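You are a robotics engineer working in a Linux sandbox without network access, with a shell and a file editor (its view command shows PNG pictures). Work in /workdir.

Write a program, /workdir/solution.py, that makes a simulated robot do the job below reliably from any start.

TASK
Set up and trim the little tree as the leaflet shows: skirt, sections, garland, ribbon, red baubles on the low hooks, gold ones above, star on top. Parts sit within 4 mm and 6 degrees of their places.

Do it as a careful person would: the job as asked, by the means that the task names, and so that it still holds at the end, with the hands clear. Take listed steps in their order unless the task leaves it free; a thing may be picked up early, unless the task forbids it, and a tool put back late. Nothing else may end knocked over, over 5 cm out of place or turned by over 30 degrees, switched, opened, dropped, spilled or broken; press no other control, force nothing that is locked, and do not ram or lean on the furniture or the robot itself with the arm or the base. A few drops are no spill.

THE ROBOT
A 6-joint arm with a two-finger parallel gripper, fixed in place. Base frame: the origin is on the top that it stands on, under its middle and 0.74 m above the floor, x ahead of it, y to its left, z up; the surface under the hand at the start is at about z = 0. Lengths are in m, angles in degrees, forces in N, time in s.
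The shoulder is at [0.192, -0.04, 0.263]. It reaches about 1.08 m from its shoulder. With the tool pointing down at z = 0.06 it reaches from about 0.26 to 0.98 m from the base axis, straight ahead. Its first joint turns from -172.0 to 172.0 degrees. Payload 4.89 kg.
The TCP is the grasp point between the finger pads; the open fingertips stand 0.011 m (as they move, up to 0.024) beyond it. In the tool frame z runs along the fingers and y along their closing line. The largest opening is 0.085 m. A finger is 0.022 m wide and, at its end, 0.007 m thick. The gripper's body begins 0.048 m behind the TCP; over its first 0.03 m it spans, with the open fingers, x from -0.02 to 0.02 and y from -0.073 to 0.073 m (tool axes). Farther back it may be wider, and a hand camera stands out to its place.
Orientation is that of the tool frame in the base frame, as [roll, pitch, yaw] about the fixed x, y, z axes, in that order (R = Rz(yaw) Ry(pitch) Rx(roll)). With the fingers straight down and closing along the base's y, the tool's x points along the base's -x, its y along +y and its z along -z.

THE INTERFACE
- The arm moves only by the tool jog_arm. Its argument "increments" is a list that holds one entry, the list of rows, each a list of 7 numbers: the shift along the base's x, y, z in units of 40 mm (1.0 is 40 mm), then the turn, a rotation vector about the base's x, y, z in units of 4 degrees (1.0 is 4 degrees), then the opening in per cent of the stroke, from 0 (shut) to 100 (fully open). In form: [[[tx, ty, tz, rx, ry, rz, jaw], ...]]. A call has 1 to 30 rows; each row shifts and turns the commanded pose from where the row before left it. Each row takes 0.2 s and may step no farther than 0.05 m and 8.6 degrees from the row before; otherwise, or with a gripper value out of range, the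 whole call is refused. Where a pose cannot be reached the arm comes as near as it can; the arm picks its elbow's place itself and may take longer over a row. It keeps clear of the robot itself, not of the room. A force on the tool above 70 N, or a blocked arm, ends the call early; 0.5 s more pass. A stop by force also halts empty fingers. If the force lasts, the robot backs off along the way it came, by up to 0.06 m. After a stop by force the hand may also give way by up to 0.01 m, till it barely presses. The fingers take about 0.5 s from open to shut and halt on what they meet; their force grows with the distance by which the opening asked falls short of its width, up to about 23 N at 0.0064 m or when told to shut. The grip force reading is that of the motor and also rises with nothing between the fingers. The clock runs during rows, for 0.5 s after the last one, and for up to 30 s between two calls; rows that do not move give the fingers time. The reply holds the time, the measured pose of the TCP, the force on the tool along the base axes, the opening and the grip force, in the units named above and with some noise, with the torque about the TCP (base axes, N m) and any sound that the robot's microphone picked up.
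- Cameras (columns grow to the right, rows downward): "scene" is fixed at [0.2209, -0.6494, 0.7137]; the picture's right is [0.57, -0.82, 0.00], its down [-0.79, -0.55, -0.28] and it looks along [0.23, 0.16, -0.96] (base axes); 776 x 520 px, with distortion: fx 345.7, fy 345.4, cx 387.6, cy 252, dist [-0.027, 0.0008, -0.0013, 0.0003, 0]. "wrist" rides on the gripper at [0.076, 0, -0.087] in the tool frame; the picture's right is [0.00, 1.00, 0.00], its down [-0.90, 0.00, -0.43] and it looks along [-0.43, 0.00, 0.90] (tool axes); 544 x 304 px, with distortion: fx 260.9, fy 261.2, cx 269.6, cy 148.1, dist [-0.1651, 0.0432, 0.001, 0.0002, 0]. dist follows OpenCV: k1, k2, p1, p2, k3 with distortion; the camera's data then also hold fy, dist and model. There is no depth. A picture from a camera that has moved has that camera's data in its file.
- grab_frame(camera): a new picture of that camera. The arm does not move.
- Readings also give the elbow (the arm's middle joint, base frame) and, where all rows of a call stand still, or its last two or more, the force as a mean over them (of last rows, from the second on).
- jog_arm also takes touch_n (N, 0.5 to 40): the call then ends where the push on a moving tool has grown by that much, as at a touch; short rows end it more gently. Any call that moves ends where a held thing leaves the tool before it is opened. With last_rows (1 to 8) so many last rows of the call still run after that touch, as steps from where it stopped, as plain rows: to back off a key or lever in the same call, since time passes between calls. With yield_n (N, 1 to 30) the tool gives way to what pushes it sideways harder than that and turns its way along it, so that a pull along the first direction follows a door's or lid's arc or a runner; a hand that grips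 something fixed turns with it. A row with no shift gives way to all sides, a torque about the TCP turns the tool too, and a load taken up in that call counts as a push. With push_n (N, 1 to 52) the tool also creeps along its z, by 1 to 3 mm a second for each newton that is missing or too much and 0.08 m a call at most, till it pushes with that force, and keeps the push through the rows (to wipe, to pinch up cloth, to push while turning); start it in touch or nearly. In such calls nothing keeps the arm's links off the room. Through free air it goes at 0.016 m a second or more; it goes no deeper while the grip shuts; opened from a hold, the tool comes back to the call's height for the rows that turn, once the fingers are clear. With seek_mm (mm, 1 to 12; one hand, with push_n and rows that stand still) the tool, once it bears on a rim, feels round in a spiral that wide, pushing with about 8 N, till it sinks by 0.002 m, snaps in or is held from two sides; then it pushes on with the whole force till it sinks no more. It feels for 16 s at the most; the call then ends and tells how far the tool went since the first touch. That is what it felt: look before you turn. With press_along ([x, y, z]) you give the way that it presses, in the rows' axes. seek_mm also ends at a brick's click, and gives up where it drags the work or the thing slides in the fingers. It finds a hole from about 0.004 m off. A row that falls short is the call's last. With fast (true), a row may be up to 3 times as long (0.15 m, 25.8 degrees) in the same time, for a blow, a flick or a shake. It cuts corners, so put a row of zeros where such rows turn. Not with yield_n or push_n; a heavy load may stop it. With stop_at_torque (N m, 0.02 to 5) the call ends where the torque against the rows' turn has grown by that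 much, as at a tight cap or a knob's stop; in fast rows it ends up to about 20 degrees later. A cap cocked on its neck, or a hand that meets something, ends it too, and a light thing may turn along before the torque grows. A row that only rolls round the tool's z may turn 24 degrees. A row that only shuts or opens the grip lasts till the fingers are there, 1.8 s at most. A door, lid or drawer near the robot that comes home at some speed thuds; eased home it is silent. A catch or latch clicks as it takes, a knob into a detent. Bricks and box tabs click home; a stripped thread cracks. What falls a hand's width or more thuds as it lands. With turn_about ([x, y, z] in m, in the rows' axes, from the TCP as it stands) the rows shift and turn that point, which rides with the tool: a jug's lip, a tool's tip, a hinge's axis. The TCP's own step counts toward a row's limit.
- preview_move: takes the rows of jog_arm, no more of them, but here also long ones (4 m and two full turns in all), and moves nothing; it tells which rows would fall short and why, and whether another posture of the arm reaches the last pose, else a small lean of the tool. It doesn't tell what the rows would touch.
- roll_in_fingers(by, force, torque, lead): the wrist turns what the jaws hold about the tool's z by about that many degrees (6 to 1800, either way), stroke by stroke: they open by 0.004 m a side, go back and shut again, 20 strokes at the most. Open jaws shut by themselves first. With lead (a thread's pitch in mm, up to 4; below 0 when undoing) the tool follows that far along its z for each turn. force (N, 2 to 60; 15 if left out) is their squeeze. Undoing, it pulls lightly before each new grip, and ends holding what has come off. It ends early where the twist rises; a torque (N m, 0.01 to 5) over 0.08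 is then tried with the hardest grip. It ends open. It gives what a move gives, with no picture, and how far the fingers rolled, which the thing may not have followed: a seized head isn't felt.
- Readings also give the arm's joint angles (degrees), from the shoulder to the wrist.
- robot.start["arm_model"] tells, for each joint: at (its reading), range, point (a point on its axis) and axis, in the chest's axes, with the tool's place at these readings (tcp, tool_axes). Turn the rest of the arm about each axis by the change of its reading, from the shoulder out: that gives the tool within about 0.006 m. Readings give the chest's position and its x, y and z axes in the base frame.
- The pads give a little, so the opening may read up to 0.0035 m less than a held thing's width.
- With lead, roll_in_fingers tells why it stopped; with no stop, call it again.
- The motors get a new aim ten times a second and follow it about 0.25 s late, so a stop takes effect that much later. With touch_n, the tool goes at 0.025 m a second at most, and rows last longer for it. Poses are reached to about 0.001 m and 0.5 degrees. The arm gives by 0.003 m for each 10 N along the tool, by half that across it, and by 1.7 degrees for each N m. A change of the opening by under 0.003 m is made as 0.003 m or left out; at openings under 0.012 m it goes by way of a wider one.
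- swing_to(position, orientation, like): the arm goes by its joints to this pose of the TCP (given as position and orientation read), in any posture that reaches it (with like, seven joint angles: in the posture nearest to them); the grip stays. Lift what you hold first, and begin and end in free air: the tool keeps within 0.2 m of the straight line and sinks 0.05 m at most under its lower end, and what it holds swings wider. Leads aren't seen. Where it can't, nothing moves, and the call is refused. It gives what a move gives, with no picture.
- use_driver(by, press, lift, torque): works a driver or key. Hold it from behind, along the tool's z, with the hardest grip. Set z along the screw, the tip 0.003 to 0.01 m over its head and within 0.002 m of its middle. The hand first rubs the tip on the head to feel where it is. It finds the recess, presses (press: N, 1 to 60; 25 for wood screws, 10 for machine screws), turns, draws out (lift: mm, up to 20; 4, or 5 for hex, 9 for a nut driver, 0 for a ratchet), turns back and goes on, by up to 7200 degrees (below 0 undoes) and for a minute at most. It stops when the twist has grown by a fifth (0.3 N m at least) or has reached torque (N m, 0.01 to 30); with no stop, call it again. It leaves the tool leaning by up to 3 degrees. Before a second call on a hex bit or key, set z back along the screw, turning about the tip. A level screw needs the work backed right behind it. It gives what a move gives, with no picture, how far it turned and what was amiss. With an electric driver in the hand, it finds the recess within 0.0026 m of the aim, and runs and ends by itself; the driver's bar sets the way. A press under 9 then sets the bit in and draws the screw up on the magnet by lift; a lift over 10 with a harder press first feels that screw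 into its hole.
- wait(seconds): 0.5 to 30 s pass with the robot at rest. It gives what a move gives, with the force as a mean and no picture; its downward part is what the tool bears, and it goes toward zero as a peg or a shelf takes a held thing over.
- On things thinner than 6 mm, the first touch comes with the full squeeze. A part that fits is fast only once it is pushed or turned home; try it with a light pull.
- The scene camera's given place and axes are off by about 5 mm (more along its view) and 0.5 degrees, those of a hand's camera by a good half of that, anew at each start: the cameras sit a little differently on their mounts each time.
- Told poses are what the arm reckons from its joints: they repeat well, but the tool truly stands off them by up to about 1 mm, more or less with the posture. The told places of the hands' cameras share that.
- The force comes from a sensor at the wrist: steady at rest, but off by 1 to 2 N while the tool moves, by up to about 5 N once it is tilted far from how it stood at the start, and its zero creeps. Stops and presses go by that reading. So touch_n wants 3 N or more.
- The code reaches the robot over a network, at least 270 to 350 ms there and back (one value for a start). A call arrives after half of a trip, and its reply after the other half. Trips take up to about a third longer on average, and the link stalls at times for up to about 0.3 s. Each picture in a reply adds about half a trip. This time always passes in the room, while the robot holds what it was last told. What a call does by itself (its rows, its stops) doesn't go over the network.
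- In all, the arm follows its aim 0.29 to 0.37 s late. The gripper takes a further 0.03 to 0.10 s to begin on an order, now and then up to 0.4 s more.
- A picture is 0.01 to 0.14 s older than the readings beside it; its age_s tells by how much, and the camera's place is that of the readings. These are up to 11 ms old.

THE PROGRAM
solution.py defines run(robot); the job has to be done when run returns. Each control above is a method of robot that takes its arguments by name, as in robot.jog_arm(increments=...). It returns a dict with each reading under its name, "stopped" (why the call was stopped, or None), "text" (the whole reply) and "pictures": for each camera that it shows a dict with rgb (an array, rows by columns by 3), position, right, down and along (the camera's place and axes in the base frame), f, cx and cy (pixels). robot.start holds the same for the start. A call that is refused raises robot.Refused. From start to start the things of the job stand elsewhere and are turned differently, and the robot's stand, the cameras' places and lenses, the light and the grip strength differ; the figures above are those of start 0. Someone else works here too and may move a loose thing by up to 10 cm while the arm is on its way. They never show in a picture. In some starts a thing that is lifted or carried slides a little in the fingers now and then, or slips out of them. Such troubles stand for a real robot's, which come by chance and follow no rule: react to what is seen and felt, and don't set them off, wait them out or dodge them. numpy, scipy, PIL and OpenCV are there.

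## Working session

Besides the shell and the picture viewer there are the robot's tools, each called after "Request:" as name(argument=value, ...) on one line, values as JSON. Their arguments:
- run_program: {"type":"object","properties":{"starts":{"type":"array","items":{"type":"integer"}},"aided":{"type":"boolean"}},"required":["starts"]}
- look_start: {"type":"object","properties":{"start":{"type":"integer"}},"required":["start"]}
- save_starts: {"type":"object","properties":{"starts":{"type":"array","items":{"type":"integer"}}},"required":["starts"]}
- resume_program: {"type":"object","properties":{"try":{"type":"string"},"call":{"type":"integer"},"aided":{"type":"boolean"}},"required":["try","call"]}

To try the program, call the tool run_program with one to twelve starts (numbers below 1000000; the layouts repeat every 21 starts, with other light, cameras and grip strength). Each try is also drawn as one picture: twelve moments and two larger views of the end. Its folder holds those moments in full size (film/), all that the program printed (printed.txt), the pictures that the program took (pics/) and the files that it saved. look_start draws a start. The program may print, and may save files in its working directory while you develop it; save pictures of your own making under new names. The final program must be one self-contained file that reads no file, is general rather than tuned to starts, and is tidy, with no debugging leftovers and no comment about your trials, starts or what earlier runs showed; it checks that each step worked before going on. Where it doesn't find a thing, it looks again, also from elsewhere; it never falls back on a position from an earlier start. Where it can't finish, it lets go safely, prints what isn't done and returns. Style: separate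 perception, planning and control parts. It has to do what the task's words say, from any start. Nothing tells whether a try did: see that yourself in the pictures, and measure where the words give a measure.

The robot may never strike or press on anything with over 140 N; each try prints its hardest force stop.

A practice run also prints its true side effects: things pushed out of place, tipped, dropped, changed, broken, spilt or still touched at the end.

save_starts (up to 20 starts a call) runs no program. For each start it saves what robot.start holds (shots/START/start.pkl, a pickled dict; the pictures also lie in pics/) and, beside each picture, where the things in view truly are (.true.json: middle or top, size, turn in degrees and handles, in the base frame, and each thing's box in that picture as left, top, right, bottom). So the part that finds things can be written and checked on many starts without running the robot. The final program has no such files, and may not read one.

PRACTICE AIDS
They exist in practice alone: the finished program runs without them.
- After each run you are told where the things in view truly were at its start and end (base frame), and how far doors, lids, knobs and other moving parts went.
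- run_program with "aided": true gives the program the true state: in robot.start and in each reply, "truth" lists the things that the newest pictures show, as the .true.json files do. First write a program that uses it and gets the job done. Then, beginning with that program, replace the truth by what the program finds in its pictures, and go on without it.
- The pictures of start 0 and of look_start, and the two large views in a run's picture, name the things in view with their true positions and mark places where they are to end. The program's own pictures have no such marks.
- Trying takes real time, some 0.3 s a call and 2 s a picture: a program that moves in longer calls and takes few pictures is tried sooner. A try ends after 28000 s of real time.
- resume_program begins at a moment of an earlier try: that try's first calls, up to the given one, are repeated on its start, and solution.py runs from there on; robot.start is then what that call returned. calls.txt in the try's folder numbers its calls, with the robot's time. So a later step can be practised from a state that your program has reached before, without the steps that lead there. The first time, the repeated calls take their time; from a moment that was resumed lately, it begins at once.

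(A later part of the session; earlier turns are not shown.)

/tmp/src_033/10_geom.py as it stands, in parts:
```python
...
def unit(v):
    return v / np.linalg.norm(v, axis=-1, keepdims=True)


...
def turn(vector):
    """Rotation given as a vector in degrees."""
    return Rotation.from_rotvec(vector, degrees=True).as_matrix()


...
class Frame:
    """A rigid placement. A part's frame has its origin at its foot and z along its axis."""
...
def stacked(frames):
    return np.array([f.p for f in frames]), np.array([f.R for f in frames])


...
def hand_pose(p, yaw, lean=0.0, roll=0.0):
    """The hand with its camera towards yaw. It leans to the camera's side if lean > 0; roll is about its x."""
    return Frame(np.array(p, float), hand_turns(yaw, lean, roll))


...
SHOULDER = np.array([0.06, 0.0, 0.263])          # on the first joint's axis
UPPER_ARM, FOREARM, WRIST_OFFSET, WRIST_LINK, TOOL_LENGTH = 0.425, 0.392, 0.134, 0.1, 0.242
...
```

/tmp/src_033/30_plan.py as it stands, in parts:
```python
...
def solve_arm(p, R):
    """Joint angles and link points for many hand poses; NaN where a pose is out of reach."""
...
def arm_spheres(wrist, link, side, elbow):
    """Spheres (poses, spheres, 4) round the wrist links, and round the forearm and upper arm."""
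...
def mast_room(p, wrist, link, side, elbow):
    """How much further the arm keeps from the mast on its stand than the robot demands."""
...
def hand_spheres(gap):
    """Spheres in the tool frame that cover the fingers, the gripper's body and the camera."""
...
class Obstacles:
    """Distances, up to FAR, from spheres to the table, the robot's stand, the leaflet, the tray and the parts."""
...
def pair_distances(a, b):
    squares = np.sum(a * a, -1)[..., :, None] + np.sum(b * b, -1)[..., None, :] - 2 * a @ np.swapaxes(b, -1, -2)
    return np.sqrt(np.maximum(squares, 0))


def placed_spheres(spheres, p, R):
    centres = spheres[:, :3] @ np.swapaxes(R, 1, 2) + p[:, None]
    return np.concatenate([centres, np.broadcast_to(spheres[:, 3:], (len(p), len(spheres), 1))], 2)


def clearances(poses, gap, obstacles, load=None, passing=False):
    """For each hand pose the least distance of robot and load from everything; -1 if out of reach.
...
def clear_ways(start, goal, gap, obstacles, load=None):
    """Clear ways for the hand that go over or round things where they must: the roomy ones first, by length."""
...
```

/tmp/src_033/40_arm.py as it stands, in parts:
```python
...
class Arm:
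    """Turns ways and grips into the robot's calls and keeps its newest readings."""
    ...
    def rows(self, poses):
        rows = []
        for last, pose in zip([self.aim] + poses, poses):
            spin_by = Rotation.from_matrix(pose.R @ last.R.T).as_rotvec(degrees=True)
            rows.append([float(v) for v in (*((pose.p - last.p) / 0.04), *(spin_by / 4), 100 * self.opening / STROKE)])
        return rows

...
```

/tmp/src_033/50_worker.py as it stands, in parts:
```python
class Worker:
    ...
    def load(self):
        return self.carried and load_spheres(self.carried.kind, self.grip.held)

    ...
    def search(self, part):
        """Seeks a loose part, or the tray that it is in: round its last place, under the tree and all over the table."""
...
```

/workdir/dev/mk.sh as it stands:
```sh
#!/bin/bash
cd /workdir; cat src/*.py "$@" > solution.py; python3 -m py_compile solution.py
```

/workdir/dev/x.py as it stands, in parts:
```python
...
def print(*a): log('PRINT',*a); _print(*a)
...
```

```bash
cd /workdir; cat dev/t_self.py dev/t_self4.py; ls -la dev/*.py | head -50; grep -l "preview_move" dev/*.py
```

```text
exec(open('/workdir/dev/lib.py').read())
import re,collections
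O=pickle.load(open('/workdir/runs/021_start9/prev.pkl','rb'))
why=collections.Counter(); B=[]; OKS=[]
for poses,text in O:
    F=[Frame(*f) for f in poses]
    m=re.search(r'\(row (\d+): ([^;]*); short by ([\d.]+) m and ([\d.]+) degrees',text)
    if not m: why[text[:40]]+=1; OKS+=F[10:] if 'every row' in text else []; continue
    k=int(m[1])-1; why[(m[2],k>=10)]+=1
    if k<11: continue
    OKS+=F[10:k]
    if 'body' in m[2] or 'itself' in m[2]:
        d=F[k].p-F[k-1].p; s=min(float(m[3])/np.linalg.norm(d),1)
        B.append((Frame(F[k].p-s*d,F[k].R),float(m[4]),m[2],F[k]))
print(why)
pickle.dump(([(b[0].p,b[0].R,b[1],b[2],b[3].p) for b in B],[(f.p,f.R) for f in OKS]),open('/workdir/dev/self.pkl','wb'))
def comps(F):
    p,R=stacked(F); angles,links=solve_arm(p,R); near,far=arm_spheres(*links); tips,body=hand_spheres(0.085)
    G={'tips':placed_spheres(tips,p,R),'body':placed_spheres(body[:-2],p,R),'cam':placed_spheres(body[-2:],p,R),'w':near[:,:4],'knee':near[:,4:],'fore':far[:,:11]}
    out={}
    for n,s in G.items():
        fr,half=Obstacles([]).boxes[0]
        d=np.abs(s[...,:3]-fr.p)-half; out[n+'-box']=(np.linalg.norm(np.maximum(d,0),axis=-1)+np.minimum(d.max(-1),0)-s[...,3]).min(1)
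        out[n+'-post']=(np.hypot(s[...,0]+0.09,s[...,1]+0.168)-0.026-s[...,3]).min(1)
        col=np.broadcast_to([[*SHOULDER[:2], z, 0.075] for z in (0.12, 0.17, 0.22, 0.28)], (len(p), 4, 4))
        for m,o in (('col',col),('fore',far[:,:11]),('upper',far[:,11:])):
            if (n,m) in (('fore','fore'),('knee','fore'),('fore','upper'),('w','fore')): continue
            out[n+'-'+m]=(pair_distances(s[...,:3],o[...,:3])-s[...,3:]-o[:,None,:,3]).min((1,2))
    return out,angles
cb,ab=comps([b[0] for b in B]); co,ao=comps(OKS)
names=list(cb); M=np.array([cb[n] for n in names]).T; lo=np.array([np.nanmin(co[n]) for n in names])
best=np.nanargmin(M-lo,1)
for k,n in enumerate(names):
    v=M[best==k,k]; print('%-12s ok-min %.0f'%(n,1000*lo[k]),len(v),np.round(1000*np.percentile(v,[0,10,50,90,100])) if len(v) else '')
print(np.nanmin(ao,0),np.nanmax(ao,0))
c,a=comps([hand_pose([0.188,-0.362,0.084],7,-26),hand_pose([0.2,-0.3,0.065],7,-26)])
for n in names:
    if (c[n]-lo[names.index(n)]).min()<0.02: print(n,c[n])
for n in ('w-col','knee-col','knee-upper','w-upper','tips-upper'):
    k=names.index(n); print(n); print(np.round(np.percentile(ab[best==k],[0,10,50,90,100],axis=0)).T.astype(int).tolist())
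src=open('/workdir/dev/t_self3.py').read(); exec(src[:src.index('def dist')])
def dist(l,x):
    wrist,link,side,elbow=l; knee=wrist-WRIST_LINK*link
    def seg(a,b,r,n=40):
        t=np.linspace(0,1,n)[None,:,None]; P=a[:,None]*(1-t)+b[:,None]*t
        return (np.hypot(P[...,0]-x[0],P[...,1]-x[1])-r).min(1)
    f=lambda t: (knee-0.127*side)*(1-t)+elbow*t
    return np.stack([seg(knee,knee-0.15*side,x[2]),seg(f(x[5]),f(x[5]),x[3]),seg(f(x[6]),f(x[6]),x[4])],1)
def res(x): return np.concatenate([dist(b,x).min(1),np.minimum(dist(o,x).min(1),0)])
for t in (0.7,1.0):
    r=optimize.least_squares(res,[-0.09,-0.168,0.073,0.105,0.09,0.22,t],loss='cauchy',f_scale=0.002)
    print(r.x,np.percentile(r.fun[:len(B)],[0,5,25,50,75,95,100]),np.bincount(dist(b,r.x).argmin(1)),r.fun[len(B):].min(initial=0))
-rw-r--r-- 1 agent agent 104667 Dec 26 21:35 dev/_all.py
-rw-r--r-- 1 agent agent   8948 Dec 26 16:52 dev/a1.py
-rw-r--r-- 1 agent agent   8669 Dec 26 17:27 dev/a2.py
-rw-r--r-- 1 agent agent   3409 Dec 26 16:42 dev/base.py
-rw-r--r-- 1 agent agent    773 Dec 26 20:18 dev/drop.py
-rw-r--r-- 1 agent agent    630 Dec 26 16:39 dev/e1.py
-rw-r--r-- 1 agent agent   1153 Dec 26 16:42 dev/e2.py
-rw-r--r-- 1 agent agent    829 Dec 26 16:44 dev/e3.py
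-rw-r--r-- 1 agent agent   1601 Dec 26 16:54 dev/e4.py
-rw-r--r-- 1 agent agent    315 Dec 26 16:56 dev/e5.py
-rw-r--r-- 1 agent agent    440 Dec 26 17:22 dev/e6.py
-rw-r--r-- 1 agent agent    912 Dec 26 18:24 dev/e7.py
-rw-r--r-- 1 agent agent   1000 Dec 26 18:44 dev/e8.py
-rw-r--r-- 1 agent agent    209 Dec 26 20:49 dev/ed.py
-rw-r--r-- 1 agent agent   1028 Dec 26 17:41 dev/geo.py
-rw-r--r-- 1 agent agent   1202 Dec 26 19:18 dev/lib.py
-rw-r--r-- 1 agent agent   3947 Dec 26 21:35 dev/mock.py
-rw-r--r-- 1 agent agent   3394 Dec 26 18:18 dev/pl.py
-rw-r--r-- 1 agent agent   2191 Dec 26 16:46 dev/rect.py
-rw-r--r-- 1 agent agent   1744 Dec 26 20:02 dev/rs.py
-rw-r--r-- 1 agent agent   1374 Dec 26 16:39 dev/sheet.py
-rw-r--r-- 1 agent agent   6287 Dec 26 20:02 dev/state.py
-rw-r--r-- 1 agent agent    847 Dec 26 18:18 dev/t.py
-rw-r--r-- 1 agent agent    141 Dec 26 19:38 dev/t1.py
-rw-r--r-- 1 agent agent   1571 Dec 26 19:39 dev/t2.py
-rw-r--r-- 1 agent agent    404 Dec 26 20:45 dev/t_cost.py
-rw-r--r-- 1 agent agent    707 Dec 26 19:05 dev/t_gauge.py
-rw-r--r-- 1 agent agent   1914 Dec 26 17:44 dev/t_meas.py
-rw-r--r-- 1 agent agent   1675 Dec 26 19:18 dev/t_plan.py
-rw-r--r-- 1 agent agent   1486 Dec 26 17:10 dev/t_plan2.py
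-rw-r--r-- 1 agent agent   2341 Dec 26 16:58 dev/t_prev.py
-rw-r--r-- 1 agent agent   2494 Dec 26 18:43 dev/t_self.py
-rw-r--r-- 1 agent agent   2050 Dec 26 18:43 dev/t_self2.py
-rw-r--r-- 1 agent agent   2316 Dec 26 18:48 dev/t_self3.py
-rw-r--r-- 1 agent agent    804 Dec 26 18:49 dev/t_self4.py
-rw-r--r-- 1 agent agent    813 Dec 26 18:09 dev/tr.py
-rw-r--r-- 1 agent agent   5690 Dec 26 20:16 dev/x.py
-rw-r--r-- 1 agent agent    754 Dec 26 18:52 dev/y.py
dev/_all.py
dev/e4.py
dev/e5.py
dev/e8.py
```

```bash
cd /workdir; cat dev/e8.py; cat dev/lib.py; cat dev/mock.py
```

```text
import pickle,re
def run(robot):
    arm=Arm(robot); rng=np.random.default_rng(2); ob=Obstacles([]); ob.posts=[]; out=[]
    while len(out)<700:
        s=rng.choice([1,-1])
        g=hand_pose([0.4,rng.uniform(-0.55,-0.18),rng.choice([rng.uniform(0.03,0.15),rng.uniform(0.03,0.35)])],(s>0)*180+rng.uniform(-70,70),s*rng.uniform(5,66))
        line=[g.shifted([-0.004*k,0,0]) for k in range(100)]
        a=clearances(line,0.035,ob); b=clearances(line,0.035,Obstacles([]))
        k=np.argmax(b<0.025)
        if k<3 or k>78 or a[:k+10].min()<0.015: continue
        line=line[k-3:k+19]
        way=next(clear_ways(arm.pose,line[0],0.035,Obstacles([])),None)
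        if not way: continue
        poses=[way[k] for k in np.unique(np.linspace(0,len(way)-1,8).round().astype(int))]
        try: text=robot.preview_move(increments=[arm.rows(poses+line)])['text']
        except robot.Refused: continue
        out.append(([(f.p,f.R) for f in poses+line],text))
    pickle.dump(out,open('prev.pkl','wb'))
import glob
_src=''.join(open(f).read() for f in sorted(glob.glob('/workdir/src/*.py')))
exec(compile(_src,'/workdir/dev/_all.py','exec'))
open('/workdir/dev/_all.py','w').write(_src)
np.set_printoptions(precision=4,suppress=True,linewidth=200)
import json,pickle
from scipy import optimize
def truth_parts(T):
    P={}; n={'red':0,'gold':0}
    for t in T:
        nm=t['name']
        if 'holder' in nm: continue
        k=[k for k in ('stand','skirt','large','middle','small','garland','ribbon','star','red','gold') if k in nm.split()][0]
        c=np.array(t['centre']); kind=k
        z={'large':0.0465,'middle':0.0435,'small':0.0495,'garland':0.005}.get(k,t['size'][2]/2)
        if k in n: n[k]+=1; k=k+' '+str(n[k])
        P[k]=Part(k,kind,upright(c-z*UP,t['yaw']))
    return P
def layout(i):
    T=json.load(open(f'/workdir/shots/{i}/pics/000_scene.true.json'))['things']
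    P=truth_parts(T); s=P['star'].frame
    tray=upright(s.p-s.R@TRAY_STAR,s.yaw)
    P={k:v for k,v in P.items() if v.kind not in BAUBLES}
    for kind in BAUBLES:
        for j,seat in enumerate(POCKETS[4*(kind=='gold'):][:4]):
            nm=f'{kind} {j+1}'; P[nm]=Part(nm,kind,tray@upright(seat))
    return P,tray
"""kinematic mock: can fallen trinkets be recovered?  usage: mock.py kind seed n"""
exec(open('/workdir/dev/lib.py').read())
import sys,time
class FakeRobot:
    start=dict(position=[0.3,-0.3,0.4],orientation=[180,0,90],finger_gap=0.0,wrist_force=[0,0,0])
class FakeArm(Arm):
    def __init__(s): s._pose=hand_pose([0.35,-0.25,0.3],0); s.aim=s._pose; s.opening=0; s._gap=0
    pose=property(lambda s:s._pose); gap=property(lambda s:s._gap)
    def can_follow(s,*a): return True
    def jog(s,poses,**o): s._pose=s.aim=poses[-1]; return True
    def follow(s,way,*a): return s.jog(way)
    def grip(s,o): s.opening=o; s._gap=o
    def rest(s): pass
class Mock(Job):
    def __init__(s):
        Job.__init__(s,FakeRobot); s.arm=FakeArm(); s.notes=[]
    def check_hold(s): pass
    def gauge(s): pass
    def locate(s,p): p.astray=False
    def look_at(s,*a): return None
    def measure_hooks(s,*a): pass
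    def check_place(s,p,v=None): p.fitted=True
    def close_on(s,part,grip): s.arm.jog([part.frame@grip.hand]); s.arm._gap=grip.width; return 0.0
    def feel(s,pose,*a): s.arm.jog([pose]); return 0.012*(s.carried is not None and s.carried.kind=='star' and pose.p[2]>0.2)
    def shift(s,part,entries):
        Job.shift(s,part,entries); part.frame=part.frame.raised(0.008); s.notes.append('shift(%.0f)'%part.frame.tilt)
measure_lean=lambda *a:0.0
YAWS={0:50,4:70,6:10,7:0,9:10,13:20,14:10,19:20}
def setup(i,kind,rng):
    P,tray=layout(i); j=Mock(); sc=j.scene; sc.tray=tray; sc.leaflet=upright([0.11,-0.8,0],0.0)
    tree=upright(P['stand'].frame.p*[1,1,0],YAWS.get(i,rng.choice([0,20,40,60])))
    for n,p in sc.parts.items():
        p.frame=P[n].frame
        if p.kind not in TRINKETS:
            if n!='stand': sc.places.append(p.frame.p*[1,1,0]); p.frame=tree.raised(p.shape.seat)
            p.fitted=True
    done={'red':[],'gold':['red'],'star':['red','gold']}[kind]
    for p in sc.of_kind(*done): k=int(p.name[-1])-1; p.frame=hung_frame(sc.parts[TIER[p.kind]],k); p.fitted=True; p.hook=k; p.seat=None
    group=sc.of_kind(kind); order=rng.permutation(len(group)); hooks=rng.permutation(4)
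    for a,k in zip(order[1:1+rng.integers(len(group))],hooks):
        p=group[a]; p.frame=hung_frame(sc.parts[TIER[kind]],k); p.fitted=True; p.hook=int(k); p.seat=None
    part=group[order[0]]; home=part.frame.p; part.seat=None; ob=j.obstacles(part); rel=Relief(sc.others(part),tray)
    while True:
        c=(home+rng.uniform(0,0.5)*(tree.p-home)+rng.normal(size=3)*0.06)*[1,1,0]
        if kind=='star': f=upright(c,rng.uniform(0,360))@STAR_LYING
        else:
            roll=rng.choice([0,0,rng.uniform(0,180)]); tilt=95+13*abs(np.cos(np.radians(roll)))
            f=upright(c+BALL_RADIUS*UP,rng.uniform(0,360))@turned(turn([tilt,0,0])@spin(roll))@Frame(-BALL_RADIUS*UP)
        S=placed_spheres(part_spheres(kind),*stacked([f]))
        on=np.all(np.abs(tray.inverse()(S[0,:,:3]))[:,:2]<TRAY_HALF[:2],1)
        if on.mean()>0.6: f=f.raised(0.01)
        S=placed_spheres(part_spheres(kind),*stacked([f.raised(0.006)]))
        if ob.clearance(S)[0]>-0.001 and not (np.abs(c[:2]-[0.013,-0.04])<[0.14,0.177]).all(): break
    part.frame=f; part.astray=True
    return j,part
if __name__=='__main__':
  kind,seed,n=sys.argv[1],int(sys.argv[2]),int(sys.argv[3]); res=Counter()
  for k in range(seed,seed+n):
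    rng=np.random.default_rng(k); i=int(rng.integers(20)); j,part=setup(i,kind,rng); f0=part.frame; t=time.time(); fails=0
    for _ in range(9):
        if part.fitted or fails>2: break
        try: j.stack(part) if kind=='star' else j.hang(kind)
        except Failure as e: j.notes.append(str(e)[9:]); j.carried=None; fails+=1
    res[part.fitted]+=1
    if j.notes or not part.fitted: print(k,'L',i,'OK' if part.fitted else 'FAIL',np.round(f0(0.014*UP),3),'r%.3f'%np.linalg.norm((f0(0.014*UP)-j.tree.p)[:2]),'ax%.0f t%.0f'%(bearing(f0.R[:,2]),f0.tilt),part.name,j.notes,'%.0fs'%(time.time()-t),flush=True)
  print(res)
```

```bash
cd /workdir; cat > /tmp/e.py <<'E'

import pickle,re
def run(robot):
    arm=Arm(robot); rng=np.random.default_rng(5); ob=Obstacles([]); out=[]
    while len(out)<1500:
        g=hand_pose([rng.uniform(0.12,0.5),rng.uniform(-0.65,-0.12),rng.choice([rng.uniform(0.02,0.15),rng.uniform(0.02,0.35)])],rng.uniform(0,360),rng.uniform(-72,72),rng.choice([0,rng.uniform(-14,14)]))
        d=unit(rng.normal(size=3)*[1,1,0.4])*0.006*rng.choice([1,1,0]); w=rng.normal(size=3)*[0.3,0.3,1.2]*(rng.choice([0,1]) if d.any() else 1)
        line=[Frame(g.p+k*d,turn(k*w)@g.R) for k in range(60)]
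        a=clearances(line,0.035,ob,None,True)
        if a[0]<0.03 or a.min()>0: continue
        k=np.argmax(a<=0)
        if k<16 or k>52: continue
        # skip plain table contacts
        p,R=stacked(line[k:k+1]); hs=placed_spheres(hand_spheres(0.035),p,R)
        if (hs[...,2]-hs[...,3]).min()<0.002: continue
        line=line[k-16:k+6]
        way=next(clear_ways(arm.pose,line[0],0.035,ob),None)
        if not way: continue
        poses=[way[k] for k in np.unique(np.linspace(0,len(way)-1,8).round().astype(int))]
        if len(poses)<8: continue
        try: text=robot.preview_move(increments=[arm.rows(poses+line)])['text']
        except robot.Refused: continue
        out.append(([(f.p,f.R) for f in poses+line],text))
    pickle.dump(out,open('prev.pkl','wb'))
E
sed -i 's/    arm=Arm(robot); rng/    arm=Arm(robot); arm.opening=0.035; rng/' /tmp/e.py; cp /tmp/e.py dev/e9.py; dev/mk.sh /tmp/e.py
```

```text
(no output)
```

Request:
run_program(starts=[0], aided=true)

```text
start 0: the program ran to its end; ended at 615 s after 1500 calls; force stops 0; side effects: none; picture: runs/037_start0/film.png
truly, at the start (base frame, m): little tree stand middle [0.369, -0.496, 0.047], turned 82.0 degrees; mini red bauble middle [0.247, -0.433, 0.034], turned 110.0 degrees; mini red bauble middle [0.231, -0.39, 0.034], turned 110.0 degrees; large tree section middle [0.298, -0.888, 0.047], turned 93.0 degrees; mini red bauble middle [0.216, -0.346, 0.034], turned 110.0 degrees; mini red bauble middle [0.2, -0.303, 0.034], turned 110.0 degrees; small tree section middle [0.47, -0.042, 0.05], turned 102.0 degrees; mini gold bauble middle [0.204, -0.449, 0.034], turned 110.0 degrees; mini gold bauble middle [0.188, -0.405, 0.034], turned 110.0 degrees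; wired bead garland middle [0.204, -0.636, 0.005], turned 84.0 degrees; mini gold bauble middle [0.172, -0.362, 0.034], turned 110.0 degrees; mini gold bauble middle [0.157, -0.319, 0.034], turned 110.0 degrees; middle tree section middle [0.419, -0.277, 0.044], turned 91.0 degrees; wired ribbon hoop middle [0.302, -0.06, 0.009], turned 53.0 degrees; star topper middle [0.161, -0.264, 0.049], turned 110.0 degrees; little tree skirt middle [0.388, -0.665, 0.022], turned 84.0 degrees
truly, at the end (base frame, m): little tree stand middle [0.369, -0.496, 0.047], turned 82.0 degrees; mini red bauble middle [0.247, -0.433, 0.034], turned 110.0 degrees; mini red bauble middle [0.231, -0.39, 0.034], turned 110.0 degrees; large tree section middle [0.298, -0.888, 0.047], turned 93.0 degrees; mini red bauble middle [0.216, -0.346, 0.034], turned 110.0 degrees; mini red bauble middle [0.2, -0.303, 0.034], turned 110.0 degrees; small tree section middle [0.47, -0.042, 0.05], turned 102.0 degrees; mini gold bauble middle [0.204, -0.449, 0.034], turned 110.0 degrees; mini gold bauble middle [0.188, -0.405, 0.034], turned 110.0 degrees; wired bead garland middle [0.204, -0.636, 0.005], turned 84.0 degrees; mini gold bauble middle [0.172, -0.362, 0.034], turned 110.0 degrees; mini gold bauble middle [0.157, -0.319, 0.034], turned 110.0 degrees; middle tree section middle [0.419, -0.277, 0.044], turned 91.0 degrees; wired ribbon hoop middle [0.302, -0.06, 0.009], turned 53.0 degrees; star topper middle [0.161, -0.264, 0.049], turned 110.0 degrees; little tree skirt middle [0.388, -0.665, 0.022], turned 84.0 degrees
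```

```bash
cd /workdir; cat > dev/t_self5.py <<'E'
exec(open('/workdir/dev/lib.py').read())
import re,collections
O=pickle.load(open('/workdir/runs/037_start0/prev.pkl','rb'))
why=collections.Counter(); B=[]; OKS=[]
for poses,text in O:
    F=[Frame(*f) for f in poses]
    m=re.search(r'\(row (\d+): ([^;]*); short by ([\d.]+) m and ([\d.]+) degrees',text)
    if not m: why[text[:40]]+=1; OKS+=F[8:] if 'every row' in text else []; continue
    k=int(m[1])-1; why[(m[2],k>=9)]+=1
    if k<9: continue
    OKS+=F[8:k]
    if 'body' in m[2] or 'itself' in m[2]:
        d=F[k].p-F[k-1].p; w=Rotation.from_matrix(F[k].R@F[k-1].R.T).as_rotvec(degrees=True)
        s=min(float(m[3])/np.linalg.norm(d),1) if np.linalg.norm(d)>0.001 else min(float(m[4])/np.linalg.norm(w),1)
        B.append((Frame(F[k].p-s*d,turn(-s*w)@F[k].R),k,m[2]))
def comps(F):
    p,R=stacked(F); angles,links=solve_arm(p,R); near,far=arm_spheres(*links); hs=hand_spheres(0.035)
    nf=len(hs)-len(hs[hs[:,2]<-0.05])
    G={'tips':placed_spheres(hs[hs[:,2]>-0.05],p,R),'body':placed_spheres(hs[:-2][(hs[:-2,2]<=-0.05)&(hs[:-2,2]>-0.17)],p,R),'neck':placed_spheres(hs[hs[:,2]<=-0.17],p,R),'cam':placed_spheres(hs[-2:],p,R),'w':near[:,:4],'knee':near[:,4:],'fore':far[:,:11]}
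    out={}
    for n,s in G.items():
        fr,half=Obstacles([]).boxes[0]
        d=np.abs(s[...,:3]-fr.p)-half; out[n+'-box']=(np.linalg.norm(np.maximum(d,0),axis=-1)+np.minimum(d.max(-1),0)-s[...,3]).min(1)
        col=np.broadcast_to([[*SHOULDER[:2], z, 0.075] for z in (0.12, 0.17, 0.22, 0.28)], (len(p), 4, 4))
        for m,o in (('col',col),('fore',far[:,:11]),('upper',far[:,11:]),('knee',near[:,6:])):
            if (n,m) in (('fore','fore'),('knee','fore'),('fore','upper'),('w','fore'),('knee','knee'),('w','knee'),('fore','knee')): continue
            out[n+'-'+m]=(pair_distances(s[...,:3],o[...,:3])-s[...,3:]-o[:,None,:,3]).min((1,2))
    out['mast']=mast_room(p,*links)
    out['q3']=(165-angles[:,2])/200
    return out,angles
if __name__=='__main__':
  print(why)
  cb,ab=comps([b[0] for b in B]); co,ao=comps(OKS)
  names=list(cb); M=np.array([cb[n] for n in names]).T; lo=np.array([np.nanmin(co[n]) for n in names])
  best=np.nanargmin(M-lo,1); mine=clearances([b[0] for b in B],0.035,Obstacles([]),None,True)
  for k,n in enumerate(names):
    v=M[best==k,k]; print('%-12s ok-min %.0f'%(n,1000*lo[k]),len(v),np.round(1000*np.percentile(v,[0,10,50,90,100])) if len(v) else '','missed',(mine[best==k]>0).sum())
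  print(np.nanmin(ao,0),np.nanmax(ao,0))
E
python3 dev/t_self5.py
```

```text
Counter({("the arm would meet the robot's body", True): 533, 'every row is in reach': 467, ('joint 3 at its end (1 is at the shoulder)', True): 285, ('joint 6 at its end (1 is at the shoulder)', True): 182, ("the arm would meet the robot's body", False): 24, ("the arm can't take that pose from this posture", True): 5, ('joint 3, 6 at its end (1 is at the shoulder)', True): 4})
tips-box     ok-min -17 11 [-17. -10.  -7.  -0.   5.] missed 1
tips-col     ok-min 10 8 [10. 10. 20. 25. 28.] missed 4
tips-fore    ok-min 50 4 [50. 51. 52. 53. 53.] missed 3
tips-upper   ok-min -21 3 [-3. -3. -2.  0.  1.] missed 0
tips-knee    ok-min 34 0  missed 0
body-box     ok-min -7 8 [-7. -1.  4.  9. 14.] missed 6
body-col     ok-min 19 3 [17. 18. 22. 26. 27.] missed 3
body-fore    ok-min 7 0  missed 0
body-upper   ok-min 1 18 [ 3.  6. 11. 17. 23.] missed 9
body-knee    ok-min 7 0  missed 0
neck-box     ok-min 24 1 [22. 22. 22. 22. 22.] missed 1
neck-col     ok-min 69 1 [69. 69. 69. 69. 69.] missed 0
neck-fore    ok-min 23 8 [23. 25. 27. 33. 34.] missed 6
neck-upper   ok-min -29 1 [-29. -29. -29. -29. -29.] missed 0
neck-knee    ok-min 19 296 [19. 28. 39. 41. 41.] missed 85
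cam-box      ok-min 1 2 [ 1.  2. 10. 17. 19.] missed 1
cam-col      ok-min 5 3 [ 4.  6. 12. 21. 23.] missed 1
cam-fore     ok-min -11 0  missed 0
cam-upper    ok-min -2 14 [-2. -1.  3.  6.  7.] missed 0
cam-knee     ok-min -16 0  missed 0
w-box        ok-min 32 6 [31. 33. 38. 44. 45.] missed 4
w-col        ok-min 56 61 [57. 60. 63. 67. 74.] missed 1
w-upper      ok-min -16 0  missed 0
knee-box     ok-min -7 0  missed 0
knee-col     ok-min 13 13 [19. 20. 21. 22. 23.] missed 0
knee-upper   ok-min 4 1 [4. 4. 4. 4. 4.] missed 0
fore-box     ok-min 11 15 [11. 13. 21. 25. 26.] missed 9
fore-col     ok-min 14 0  missed 0
mast         ok-min -35 4 [-28. -27. -21. -17. -15.] missed 0
q3           ok-min 18 52 [21. 25. 28. 30. 36.] missed 1
[-159.6805 -100.7438    0.771    -5.1523   10.9185 -179.9386] [ 28.0955  96.5673 161.3896 271.9119 164.6347 179.8032]
```

```bash
cd /workdir; cat > /tmp/t.py <<'E'
__name__='x'
exec(open('/workdir/dev/t_self5.py').read())
cb,ab=comps([b[0] for b in B]); co,ao=comps(OKS)
mine=clearances([b[0] for b in B],0.035,Obstacles([]),None,True)
names=[n for n in cb if n not in('neck-knee',)]
M=np.array([cb[n] for n in names]).T; lo=np.array([np.nanpercentile(co[n],0.1) for n in names])
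idx=np.where(mine>0)[0]; idx=idx[np.argsort(ab[idx,4])]
print(len(idx))
for i in idx:
    o=np.argsort(M[i]-lo)[:3]
    print(np.round(ab[i]).astype(int),'mine %.0f'%(1000*mine[i]),' '.join('%s %.0f'%(names[j],1000*M[i,j]) for j in o))
E
python3 /tmp/t.py | awk 'NR==1||NR%2==0'
```

```text
135
[-113   35   97   83   26 -147] mine 40 neck-fore 61 mast 17 body-knee 100
[-125  -32  146  111   33   83] mine 40 neck-fore 63 mast 12 q3 96
[-114   35  109  113   40 -124] mine 40 mast 6 neck-fore 64 body-knee 96
[-113   34   95   41   44    9] mine 40 neck-fore 66 mast 14 body-knee 94
[-115    3  108   77   45 -142] mine 40 neck-fore 66 mast 28 body-knee 94
[-77  51 137 221  45 132] mine 7 fore-box 22 knee-box 17 w-box 55
[-113   33  108   95   50 -143] mine 40 mast 2 neck-fore 67 body-knee 91
[-117  -21  151  129   60  -91] mine 40 mast 4 neck-fore 71 q3 69
[-122  -38  133   47   61   24] mine 40 tips-upper 18 body-upper 26 neck-fore 71
[-74 -32 150  93  66  41] mine 40 body-upper 16 tips-upper 22 neck-fore 73
[-97 -56 151  98  69 -96] mine 40 body-upper 17 tips-upper 25 neck-col 134
[-101  -10  137   69   70   11] mine 40 tips-upper 19 body-upper 38 mast 16
[-100   27  132   91   72    7] mine 7 body-box 7 tips-box 13 neck-box 100
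[-105  -18  153   92   73 -163] mine 40 body-upper 11 tips-upper 18 cam-box 40
[-97  13 149 123  74  13] mine 3 body-box 3 neck-box 78 tips-box 19
[ -97    8  154  147   75 -156] mine 4 body-box 4 tips-box 11 q3 57
[-113   34  119  104   76    8] mine 14 mast 1 neck-fore 77 body-knee 77
[-119  -33  149   94   76   34] mine 40 tips-upper 25 body-upper 24 cam-upper 37
[-93  22 137 104  77   9] mine 2 body-box 2 tips-box 14 neck-box 92
[-111  -54  140   82   79 -114] mine 40 tips-upper 23 body-upper 32 neck-fore 78
[-112   31   93   99   80   20] mine 40 mast 7 neck-fore 78 body-knee 73
[-104  -11  143   81   81   13] mine 40 tips-upper 15 body-upper 34 cam-upper 29
[-112   33  109  106   82 -169] mine 36 mast 4 neck-fore 79 body-knee 72
[ -84  -53  143   87   84 -115] mine 40 tips-upper 22 body-upper 28 body-col 81
[-111   28   92   70   85    4] mine 40 mast 1 neck-fore 80 body-knee 70
[-115   11  129  128   87 -165] mine 40 mast 1 neck-fore 80 body-knee 69
[-129  -49  148   89   89   39] mine 40 tips-upper 17 body-col 50 body-upper 24
[-115    0  106   91   89   63] mine 40 mast 18 neck-fore 80 body-knee 67
[ -55  -12  158  113   91 -159] mine 30 body-col 43 q3 36 knee-col 34
[-104  -12  143   81   93  -13] mine 40 tips-upper 14 tips-col 40 cam-upper 25
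[-102  -54  142   85   94  -44] mine 40 tips-upper 22 cam-col 50 body-upper 34
[-101  -47  142   85   94   76] mine 40 tips-upper 26 body-upper 36 body-col 68
[-118  -18  153  144   96 -109] mine 40 mast 5 w-col 92 q3 58
[-115    9  118  119   97   92] mine 40 mast 22 body-knee 62 neck-fore 79
[-115    4  116  114   98   97] mine 40 mast 17 body-knee 61 neck-fore 79
[-73   7 141  99  99 160] mine 10 tips-box 10 body-box 39 tips-col 69
[ -68   46  144  240  100 -169] mine 14 fore-box 26 knee-box 24 neck-fore 52
[-76  -4 150 127 101 -33] mine 14 tips-box 14 body-box 51 body-knee 59
[ -58  -68  155  100  102 -138] mine 40 body-col 22 neck-col 95 body-upper 12
[-50   7 134  67 102   3] mine 40 tips-col 20 tips-upper 14 body-knee 57
[-70  -6 154 132 105 151] mine 12 tips-box 12 q3 53 w-col 91
[-60  49 149 234 107  22] mine 11 fore-box 25 knee-box 21 neck-fore 57
[ -88   48  149  233  109 -160] mine 16 w-box 31 fore-box 28 knee-box 26
[-79 -47 157 106 112 -79] mine 40 neck-col 89 body-col 33 body-upper 11
[-76  53 135 240 117  14] mine 5 fore-box 21 knee-box 15 w-box 60
[ -48  -78  156  107  119 -127] mine 40 body-col 17 tips-col 22 neck-col 94
[-62  49 155 233 121  49] mine 27 w-col 76 fore-box 41 body-box 33
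[ -70   11  153  163  123 -105] mine 14 tips-box 14 body-knee 42 body-box 44
[-71 -29 143  82 125 137] mine 40 tips-col 28 body-col 45 body-knee 40
[-61 -32 144  83 126 144] mine 40 tips-col 26 body-col 43 body-knee 40
[ -63   52  136  234  126 -151] mine 3 fore-box 19 knee-box 13 neck-fore 52
[-80  51 152 234 127  44] mine 14 w-box 45 neck-box 72 fore-box 26
[-17 -83 158 112 128  42] mine 40 body-col 27 neck-col 87 cam-col 30
[-27  60 152 258 129  39] mine 5 neck-fore 29 knee-box 15 fore-box 25
[ -64   50  137  228  129 -162] mine 7 fore-box 22 knee-box 17 neck-fore 53
[  5   1 154 120 132 147] mine 29 body-col 54 tips-col 44 body-knee 35
[ -58   47  156  251  140 -147] mine 34 neck-fore 25 body-fore 22 neck-upper 18
[-58  24 145 149 140 114] mine 14 body-knee 30 tips-box 14 body-fore 37
[-22  13 129 154 146  66] mine 40 tips-fore 64 tips-knee 55 body-knee 27
[ -52   36   94  175  150 -135] mine 40 tips-knee 46 tips-fore 59 body-knee 19
[ -55   33  125  190  150 -126] mine 40 tips-knee 44 tips-fore 56 body-knee 17
[-66  21 148 196 152  64] mine 40 tips-knee 42 tips-fore 54 body-knee 16
[ -36   54  101  200  152 -139] mine 40 tips-knee 43 tips-fore 56 body-knee 17
[ -41   34  132  212  153 -127] mine 40 tips-knee 40 tips-fore 53 body-knee 13
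[-38  48 148 217 154  57] mine 36 tips-knee 38 tips-fore 51 body-knee 10
[-36  50  98 135 156 -78] mine 40 tips-fore 60 tips-knee 51 body-knee 22
[-39  23 150 165 158 104] mine 40 tips-fore 58 tips-knee 48 body-knee 21
[-64  25 105 117 158 104] mine 40 tips-fore 58 tips-knee 48 body-knee 21
```

```bash
cd /workdir; cat > /tmp/t.py <<'E'
__name__='x'
exec(open('/workdir/dev/t_self5.py').read())
def geo(F):
    p,R=stacked(F); a,(wrist,link,side,elbow)=solve_arm(p,R); return p,R,a,wrist,link,side,elbow
b=geo([x[0] for x in B]); o=geo(OKS)
sel=lambda g,m:[v[m] for v in g]
b=sel(b,(b[2][:,4]>141)&(b[2][:,2]<156)&(b[2][:,3]<235)&(b[0][:,0]>0.22)); o=sel(o,o[2][:,4]>135)
print(len(b[0]),len(o[0]))
def dist(g,x):
    p,R,a,wrist,link,side,elbow=g; knee=wrist-WRIST_LINK*link; end=knee-0.127*side
    t=np.linspace(0,1,40)[None,:,None]
    A=(end+x[0]*(elbow-end))[:,None]*(1-t)+elbow[:,None]*t+x[4]*side[:,None]
    H=(p-x[1]*R[:,:,2])[:,None]*(1-t)+(p-x[2]*R[:,:,2])[:,None]*t
    return pair_distances(A,H).min((1,2))-x[3]
def res(x): return np.concatenate([dist(b,x),np.minimum(dist(o,x),0)])
for x0 in ([0,0,0.1,0.1,0],[0.16,0.05,0.06,0.1,0],[0.16,0.0,0.01,0.1,0]):
    r=optimize.least_squares(res,x0,loss='cauchy',f_scale=0.002)
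    n=len(b[0]); print(r.x,np.percentile(r.fun[:n],[0,5,25,50,75,95,100]),r.fun[n:].min(),(r.fun[n:]<-0.003).mean())
i=np.argsort(b[2][:,3])
for k in i[::3]: print(np.round(b[2][k]).astype(int),'%.0f'%(1000*r.fun[k]))
E
python3 /tmp/t.py
```

```text
20 2086Traceback (most recent call last):
  File "/tmp/t.py", line 17, in <module>
    r=optimize.least_squares(res,x0,loss='cauchy',f_scale=0.002)
    return func(*args, **kwargs)
    raise ValueError("Residuals are not finite in the initial point.")
ValueError: Residuals are not finite in the initial point.
```

```bash
cd /workdir; sed -i 's/o=sel(o,o\[2\]\[:,4\]>135)/o=sel(o,(o[2][:,4]>135)\&np.isfinite(o[2]).all(1))/' /tmp/t.py; python3 /tmp/t.py
```

```text
20 2077
[ 0.0008 -0.3358  0.1033  0.1251  0.0548] [-0.0019 -0.0008  0.0004  0.0022  0.0037  0.0063  0.0089] -0.0019375604752312064 0.0
[0.0008 0.0876 0.1033 0.1251 0.0548] [-0.0019 -0.0008  0.0004  0.0022  0.0037  0.0063  0.0089] -0.0019375594755808995 0.0
[ 0.0008 -0.041   0.1033  0.1251  0.0548] [-0.0019 -0.0008  0.0004  0.0022  0.0037  0.0063  0.0089] -0.00193754986708905 0.0
[-64  25 105 117 158 104] 1
[-44  41 125 137 157 105] 2
[-22  13 129 154 146  66] 9
[ -52   36   94  175  150 -135] 6
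[ -55   33  125  190  150 -126] 6
[ -39   51  117  204  153 -130] 4
[ -23   28  141  218  152 -138] 4
```

```bash
cd /workdir; sed -i 's/hs=hand_spheres(0.035)/hs=hand_spheres(GAP)/; s/^why=/GAP=globals().get("GAP",0.035); why=/' dev/t_self5.py; cat > /tmp/t.py <<'E'
__name__='x'
GAP=0.085
exec(open('/workdir/dev/t_self5.py').read())
OKS=[f for f,a in zip(OKS,solve_arm(*stacked(OKS))[0]) if np.isfinite(a).all()]
for GAP in (0.085,0.035):
  cb,ab=comps([b[0] for b in B]); co,ao=comps(OKS)
  def merge(c):
    m=lambda *n:np.min([c[k] for k in n],0)
    return {'hand-box':m('tips-box','body-box','cam-box','neck-box'),'tips-own':m('tips-col','tips-upper','tips-fore'),'body-own':m('body-col','body-upper','body-fore','cam-col','cam-upper','cam-fore'),
     'tips-knee':c['tips-knee'],'w-box':c['w-box'],'arm-box':m('knee-box','fore-box'),'w-col':c['w-col'],'knee-col':c['knee-col'],'mast':c['mast'],'q3':c['q3']}
  cb,co=merge(cb),merge(co); names=list(cb); M=np.array([cb[n] for n in names]).T; lo=np.array([np.nanpercentile(co[n],0.3) for n in names])
  best=np.nanargmin(M-lo,1)
  for k,n in enumerate(names):
    v=M[best==k,k]; print('%-12s ok-min %.0f'%(n,1000*lo[k]),len(v),np.round(1000*np.percentile(v,[0,10,50,90,100])) if len(v) else '')
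E
python3 /tmp/t.py
```

```text
hand-box     ok-min 4 42 [-7. -4.  0.  2. 10.]
tips-own     ok-min 15 52 [ 3.  6. 11. 17. 30.]
body-own     ok-min 4 16 [-2. -1.  3.  7.  8.]
tips-knee    ok-min 42 24 [25. 29. 39. 45. 46.]
w-box        ok-min 52 7 [31. 34. 38. 45. 45.]
arm-box      ok-min 24 26 [-7. -0. 18. 25. 35.]
w-col        ok-min 65 29 [60. 61. 63. 66. 78.]
knee-col     ok-min 25 36 [16. 20. 22. 25. 27.]
mast         ok-min -13 228 [-28.  -6.  -3.   3.  28.]
q3           ok-min 28 73 [18. 25. 28. 30. 36.]
hand-box     ok-min 2 41 [-17.  -8.   4.  14.  21.]
tips-own     ok-min 21 47 [-3.  7. 20. 28. 44.]
body-own     ok-min 4 20 [-2. -0.  4.  7. 12.]
tips-knee    ok-min 49 25 [34. 39. 46. 51. 55.]
w-box        ok-min 52 7 [31. 34. 38. 45. 45.]
arm-box      ok-min 24 26 [-7. -0. 18. 25. 35.]
w-col        ok-min 65 30 [60. 61. 63. 67. 78.]
knee-col     ok-min 25 36 [16. 20. 22. 25. 29.]
mast         ok-min -13 228 [-28.  -6.  -3.   3.  28.]
q3           ok-min 28 73 [18. 25. 28. 30. 36.]
```

```bash
cd /workdir; grep -n -B9 "no way to carry" runs/033_start43/log.txt | cut -c1-170; echo; grep -n -B8 -A22 "held up" runs/033_start51/log.txt | cut -c1-170 | head -50
```

```text
216-     fix tray OK 0.67/169 [ 0.2345 -0.2421 -0.    ] yaw 86.4 tilt 0.0  
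217-   grip gold bauble 2 [-90.  33.  -0.] world [-4. 33. -0.]
218-  # p070_gold_take_close_on t 632.1 hand [ 0.24  -0.288  0.076] [-4. 33.  0.]
219-     fix gold OK 0.80/65 [ 0.2074 -0.2867  0.0052] yaw 86.0 tilt 2.7 err -0 -2 -1 y-1 tilt 3/0 
220-     jog {'touch_n': 5} t 634.9 [0.2276, -0.2896, 0.0541] left [ 0.3  1.4 -0.4] F [1.8, -1.5, -0.4] gap 0.0341 None
221-     jog {'touch_n': 5} t 638.6 [0.217, -0.2874, 0.0364] left [-0.8  0.   1.1] F [1.3, -1.3, 0.1] gap 0.0341 None
222-     shut to 0.0276
223-  # p071_gold_take_gauge t 642.6 hand [ 0.231 -0.289  0.066] [-3. 35.  1.]
224-     fix gold OK 0.73/47 [ 0.2198 -0.29    0.0352] yaw 87.6 tilt 5.4 err -2 -1 -1 y-0 tilt 5/5 change [-2.1  2.5  1.1] [0.8 4.8 1.1]
225:PRINT Trouble: there is no way to carry the gold bauble 2.
--
240-     fix tray OK 0.65/168 [ 0.2343 -0.2423 -0.    ] yaw 86.3 tilt 0.0  
241-   grip gold bauble 1 [-90.  33.  -0.] world [-4. 33. -0.]
242-  # p079_gold_take_close_on t 717.5 hand [ 0.238 -0.335  0.078] [-3. 33. -0.]
243-     fix gold OK 0.81/65 [ 0.2048 -0.3329  0.0051] yaw 87.0 tilt 1.7 err -0 -2 -1 y-0 tilt 2/0 
244-     jog {'touch_n': 5} t 720.3 [0.2243, -0.3341, 0.0537] left [0.1 0.  0.2] F [1.5, -1.6, -0.2] gap 0.0335 None
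245-     jog {'touch_n': 5} t 724.0 [0.2134, -0.3338, 0.0366] left [-0.3  0.4  0.9] F [1.4, -1.8, -0.3] gap 0.0335 None
246-     shut to 0.0276
247-  # p080_gold_take_gauge t 728.0 hand [ 0.227 -0.335  0.066] [-3. 35.  0.]
248-     fix gold OK 0.71/47 [ 0.217 -0.336  0.035] yaw 88.3 tilt 4.5 err -1 -1 -1 y-1 tilt 4/4 change [-1.8  1.9  1.1] [1.4 3.7 1.2]
249:PRINT Trouble: there is no way to carry the gold bauble 1.
--
264-     fix tray OK 0.59/168 [ 0.2341 -0.2443 -0.    ] yaw 86.7 tilt 0.0  
265-   grip gold bauble 3 [-90.  33.  -0.] world [-3. 33. -0.]
266-  # p088_gold_take_close_on t 795.2 hand [ 0.242 -0.245  0.078] [-3. 33.  0.]
267-     fix gold OK 0.81/65 [ 0.2103 -0.2434  0.0051] yaw 86.9 tilt 2.1 err 0 -2 -1 y-0 tilt 2/0 
268-     jog {'touch_n': 5} t 798.0 [0.2302, -0.2444, 0.0536] left [0.1 0.1 0.2] F [1.1, -1.6, -0.3] gap 0.0344 None
269-     jog {'touch_n': 5} t 801.7 [0.2191, -0.2441, 0.0363] left [-0.3  0.4  1.1] F [1.8, -1.7, -0.1] gap 0.0344 None
270-     shut to 0.0276
271-  # p089_gold_take_gauge t 805.7 hand [ 0.234 -0.245  0.066] [-3. 35. -0.]
272-     fix gold OK 0.64/50 [ 0.2227 -0.2462  0.0346] yaw 88.2 tilt 4.2 err -2 -2 -1 y0 tilt 4/4 change [-1.8  2.4  0.5] [0.4 3.1 1.3]
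273:PRINT Trouble: there is no way to carry the gold bauble 3.

198-     fix red OK 0.71/49 [ 0.2083 -0.2247  0.0332] yaw 97.2 tilt 4.9 err -3 1 -1 y2 tilt 5/5 change [2.3 1.5 0.2] [-1.5 -4.4 -0.3]
199-     !! preview refused [ 0.239 -0.336  0.072]
200-     !! preview refused [ 0.239 -0.336  0.072]
201-     !! preview refused [ 0.239 -0.336  0.072]
202-     !! preview refused [ 0.239 -0.336  0.072]
203-     !! preview refused [ 0.239 -0.336  0.072]
204-  # p064_red_bring_gauge t 599.2 hand [ 0.239 -0.333  0.073] [77. 41. -2.]
205-     fix red OK 0.68/50 [ 0.2353 -0.3445  0.041 ] yaw -162.9 tilt 2.9 err -1 -3 -1 y1 tilt 3/3 change [ 0.1 -0.8 -0.7] [-0.4  0.4 -0.7]
206:PRINT Trouble: the hand was held up on its way.
207-     jog {'touch_n': 10} t 608.2 [0.2537, -0.3375, 0.0855] left [0.2 0.4 0.1] F [0.7, 0.1, 0.0] gap 0.0281 None
208-     jog {'touch_n': 5} t 618.5 [0.2067, -0.2255, 0.038] left [ -0.1  -0.1 -38. ] F [-1.6, -0.1, 0.3] gap 0.0281 stopped in row 23: the force on the tool changed by a
209-  # p065_red_build_check_tree t 627.8 hand [ 0.247 -0.492  0.392] [ -0. -20.   0.]
210-  # p066_red_build_check_tree t 635.2 hand [ 0.337 -0.491  0.392] [180. -20.  -0.]
211-     fix large OK 0.65/96 [ 0.2931 -0.4907  0.0699] yaw 108.6 tilt 0.0 err 1 0 -1 y-0 tilt 0/0 
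212-== red t 635.2 cpu 63
213-  # p067_red_locate_sight t 647.4 hand [ 0.201 -0.241  0.11 ] [-75.  20.   0.]
214-  # p068_red_locate_sight t 651.6 hand [ 0.214 -0.227  0.111] [-15.  20.   0.]
215-  # p069_red_locate_sight t 662.6 hand [ 0.209 -0.222  0.111] [180.  -0.  -0.]
216-     fix ball OK 0.86/120 [ 0.1954 -0.2213  0.0054] yaw 0.0 tilt 0.0 err 4 -3 0 tilt 0/23 
217-     fix loop OK 0.37/67 [ 0.2    -0.2245  0.0062] yaw 94.5 tilt 22.3 err 0 -0 -1 tilt 22/23 
218-  # p070_red_fit_hang t 668.6 hand [ 0.24  -0.351  0.192] [110.  15.   0.]
219-     fix large OK 0.48/43 [ 0.2913 -0.4906  0.0699] yaw 19.0 tilt 0.0 err -1 0 -1 y-0 tilt 0/0 
220-   grip red bauble 4 [ 64. -42.  -7.] world [157. -20.   0.]
221-  # p071_red_take_close_on t 674.9 hand [ 0.212 -0.228  0.081] [158. -20.  -0.]
222-     fix red OK 0.65/65 [ 0.1998 -0.2248  0.006 ] yaw 93.9 tilt 24.1 err 0 1 -1 y-0 tilt 24/23 
223-     jog {'touch_n': 5} t 678.0 [0.2046, -0.2227, 0.0579] left [ 0.  -0.2 -0.4] F [-0.8, -1.2, -0.6] gap 0.0343 None
224-     jog {'touch_n': 5} t 681.8 [0.198, -0.2208, 0.0399] left [ 0.3 -0.4 -1.3] F [-0.8, -1.0, -0.5] gap 0.0343 None
225-     shut to 0.0281
226-  # p072_red_take_gauge t 686.1 hand [ 0.206 -0.224  0.072] [156. -19.   3.]
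227-     fix red OK 0.77/40 [ 0.2087 -0.2283  0.039 ] yaw 90.1 tilt 29.1 err 1 3 -3 y-3 tilt 29/22 change [-0.9 -0.8 -1.3] [-0.4  6.4 -1.7]
228-     !! preview refused [ 0.248 -0.337  0.072]
229-     !! preview refused [ 0.248 -0.337  0.072]
230-     !! preview refused [ 0.248 -0.337  0.072]
231-     !! preview refused [ 0.248 -0.337  0.072]
232-     !! preview refused [ 0.248 -0.337  0.072]
233-  # p073_red_bring_gauge t 694.1 hand [ 0.248 -0.336  0.073] [-92. -44. -12.]
234-     fix red OK 0.73/41 [ 0.2435 -0.3442  0.0396] yaw -163.5 tilt 3.8 err -4 0 -1 y-1 tilt 4/10 change [-0.5 -1.3 -1.2] [-0.2  1.8 -2. ]
235:PRINT Trouble: the hand was held up on its way.
236-     jog {'touch_n': 10} t 703.0 [0.2682, -0.3399, 0.0903] left [ 1.  -0.3 -0.6] F [0.6, -0.1, -0.1] gap 0.0281 None
237-     jog {'touch_n': 5} t 713.3 [0.1975, -0.2246, 0.0401] left [  0.    0.  -40.1] F [-0.7, -0.8, 0.0] gap 0.0281 stopped in row 23: the force on the tool changed by 
238-  # p074_red_build_check_tree t 724.8 hand [ 0.246 -0.491  0.392] [  0. -20.   0.]
239-   !! MOVED p074_red_build_check_tree large tree section [ 0.  0.  0. -6.] 0
240-   !! MOVED p074_red_build_check_tree small tree section [ 1.  0.  0. -5.] 0
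241-   !! MOVED p074_red_build_check_tree middle tree section [ 1.  1.  0. -6.] 0
242-  # p075_red_build_check_tree t 732.3 hand [ 0.338 -0.491  0.392] [180. -20.   0.]
243-     fix large OK 0.62/96 [ 0.2913 -0.4914  0.0699] yaw 103.4 tilt 0.0 err -1 -0 -1 y0 tilt 0/0 
244-== red t 732.3 cpu 68
245-  # p076_red_locate_sight t 744.4 hand [ 0.201 -0.24   0.109] [-75.  20.   0.]
246-  # p077_red_locate_sight t 749.5 hand [ 0.215 -0.218  0.109] [15. 20.  0.]
247-  # p078_red_locate_sight t 757.1 hand [ 0.209 -0.225  0.11 ] [165.  -0.  -0.]
```

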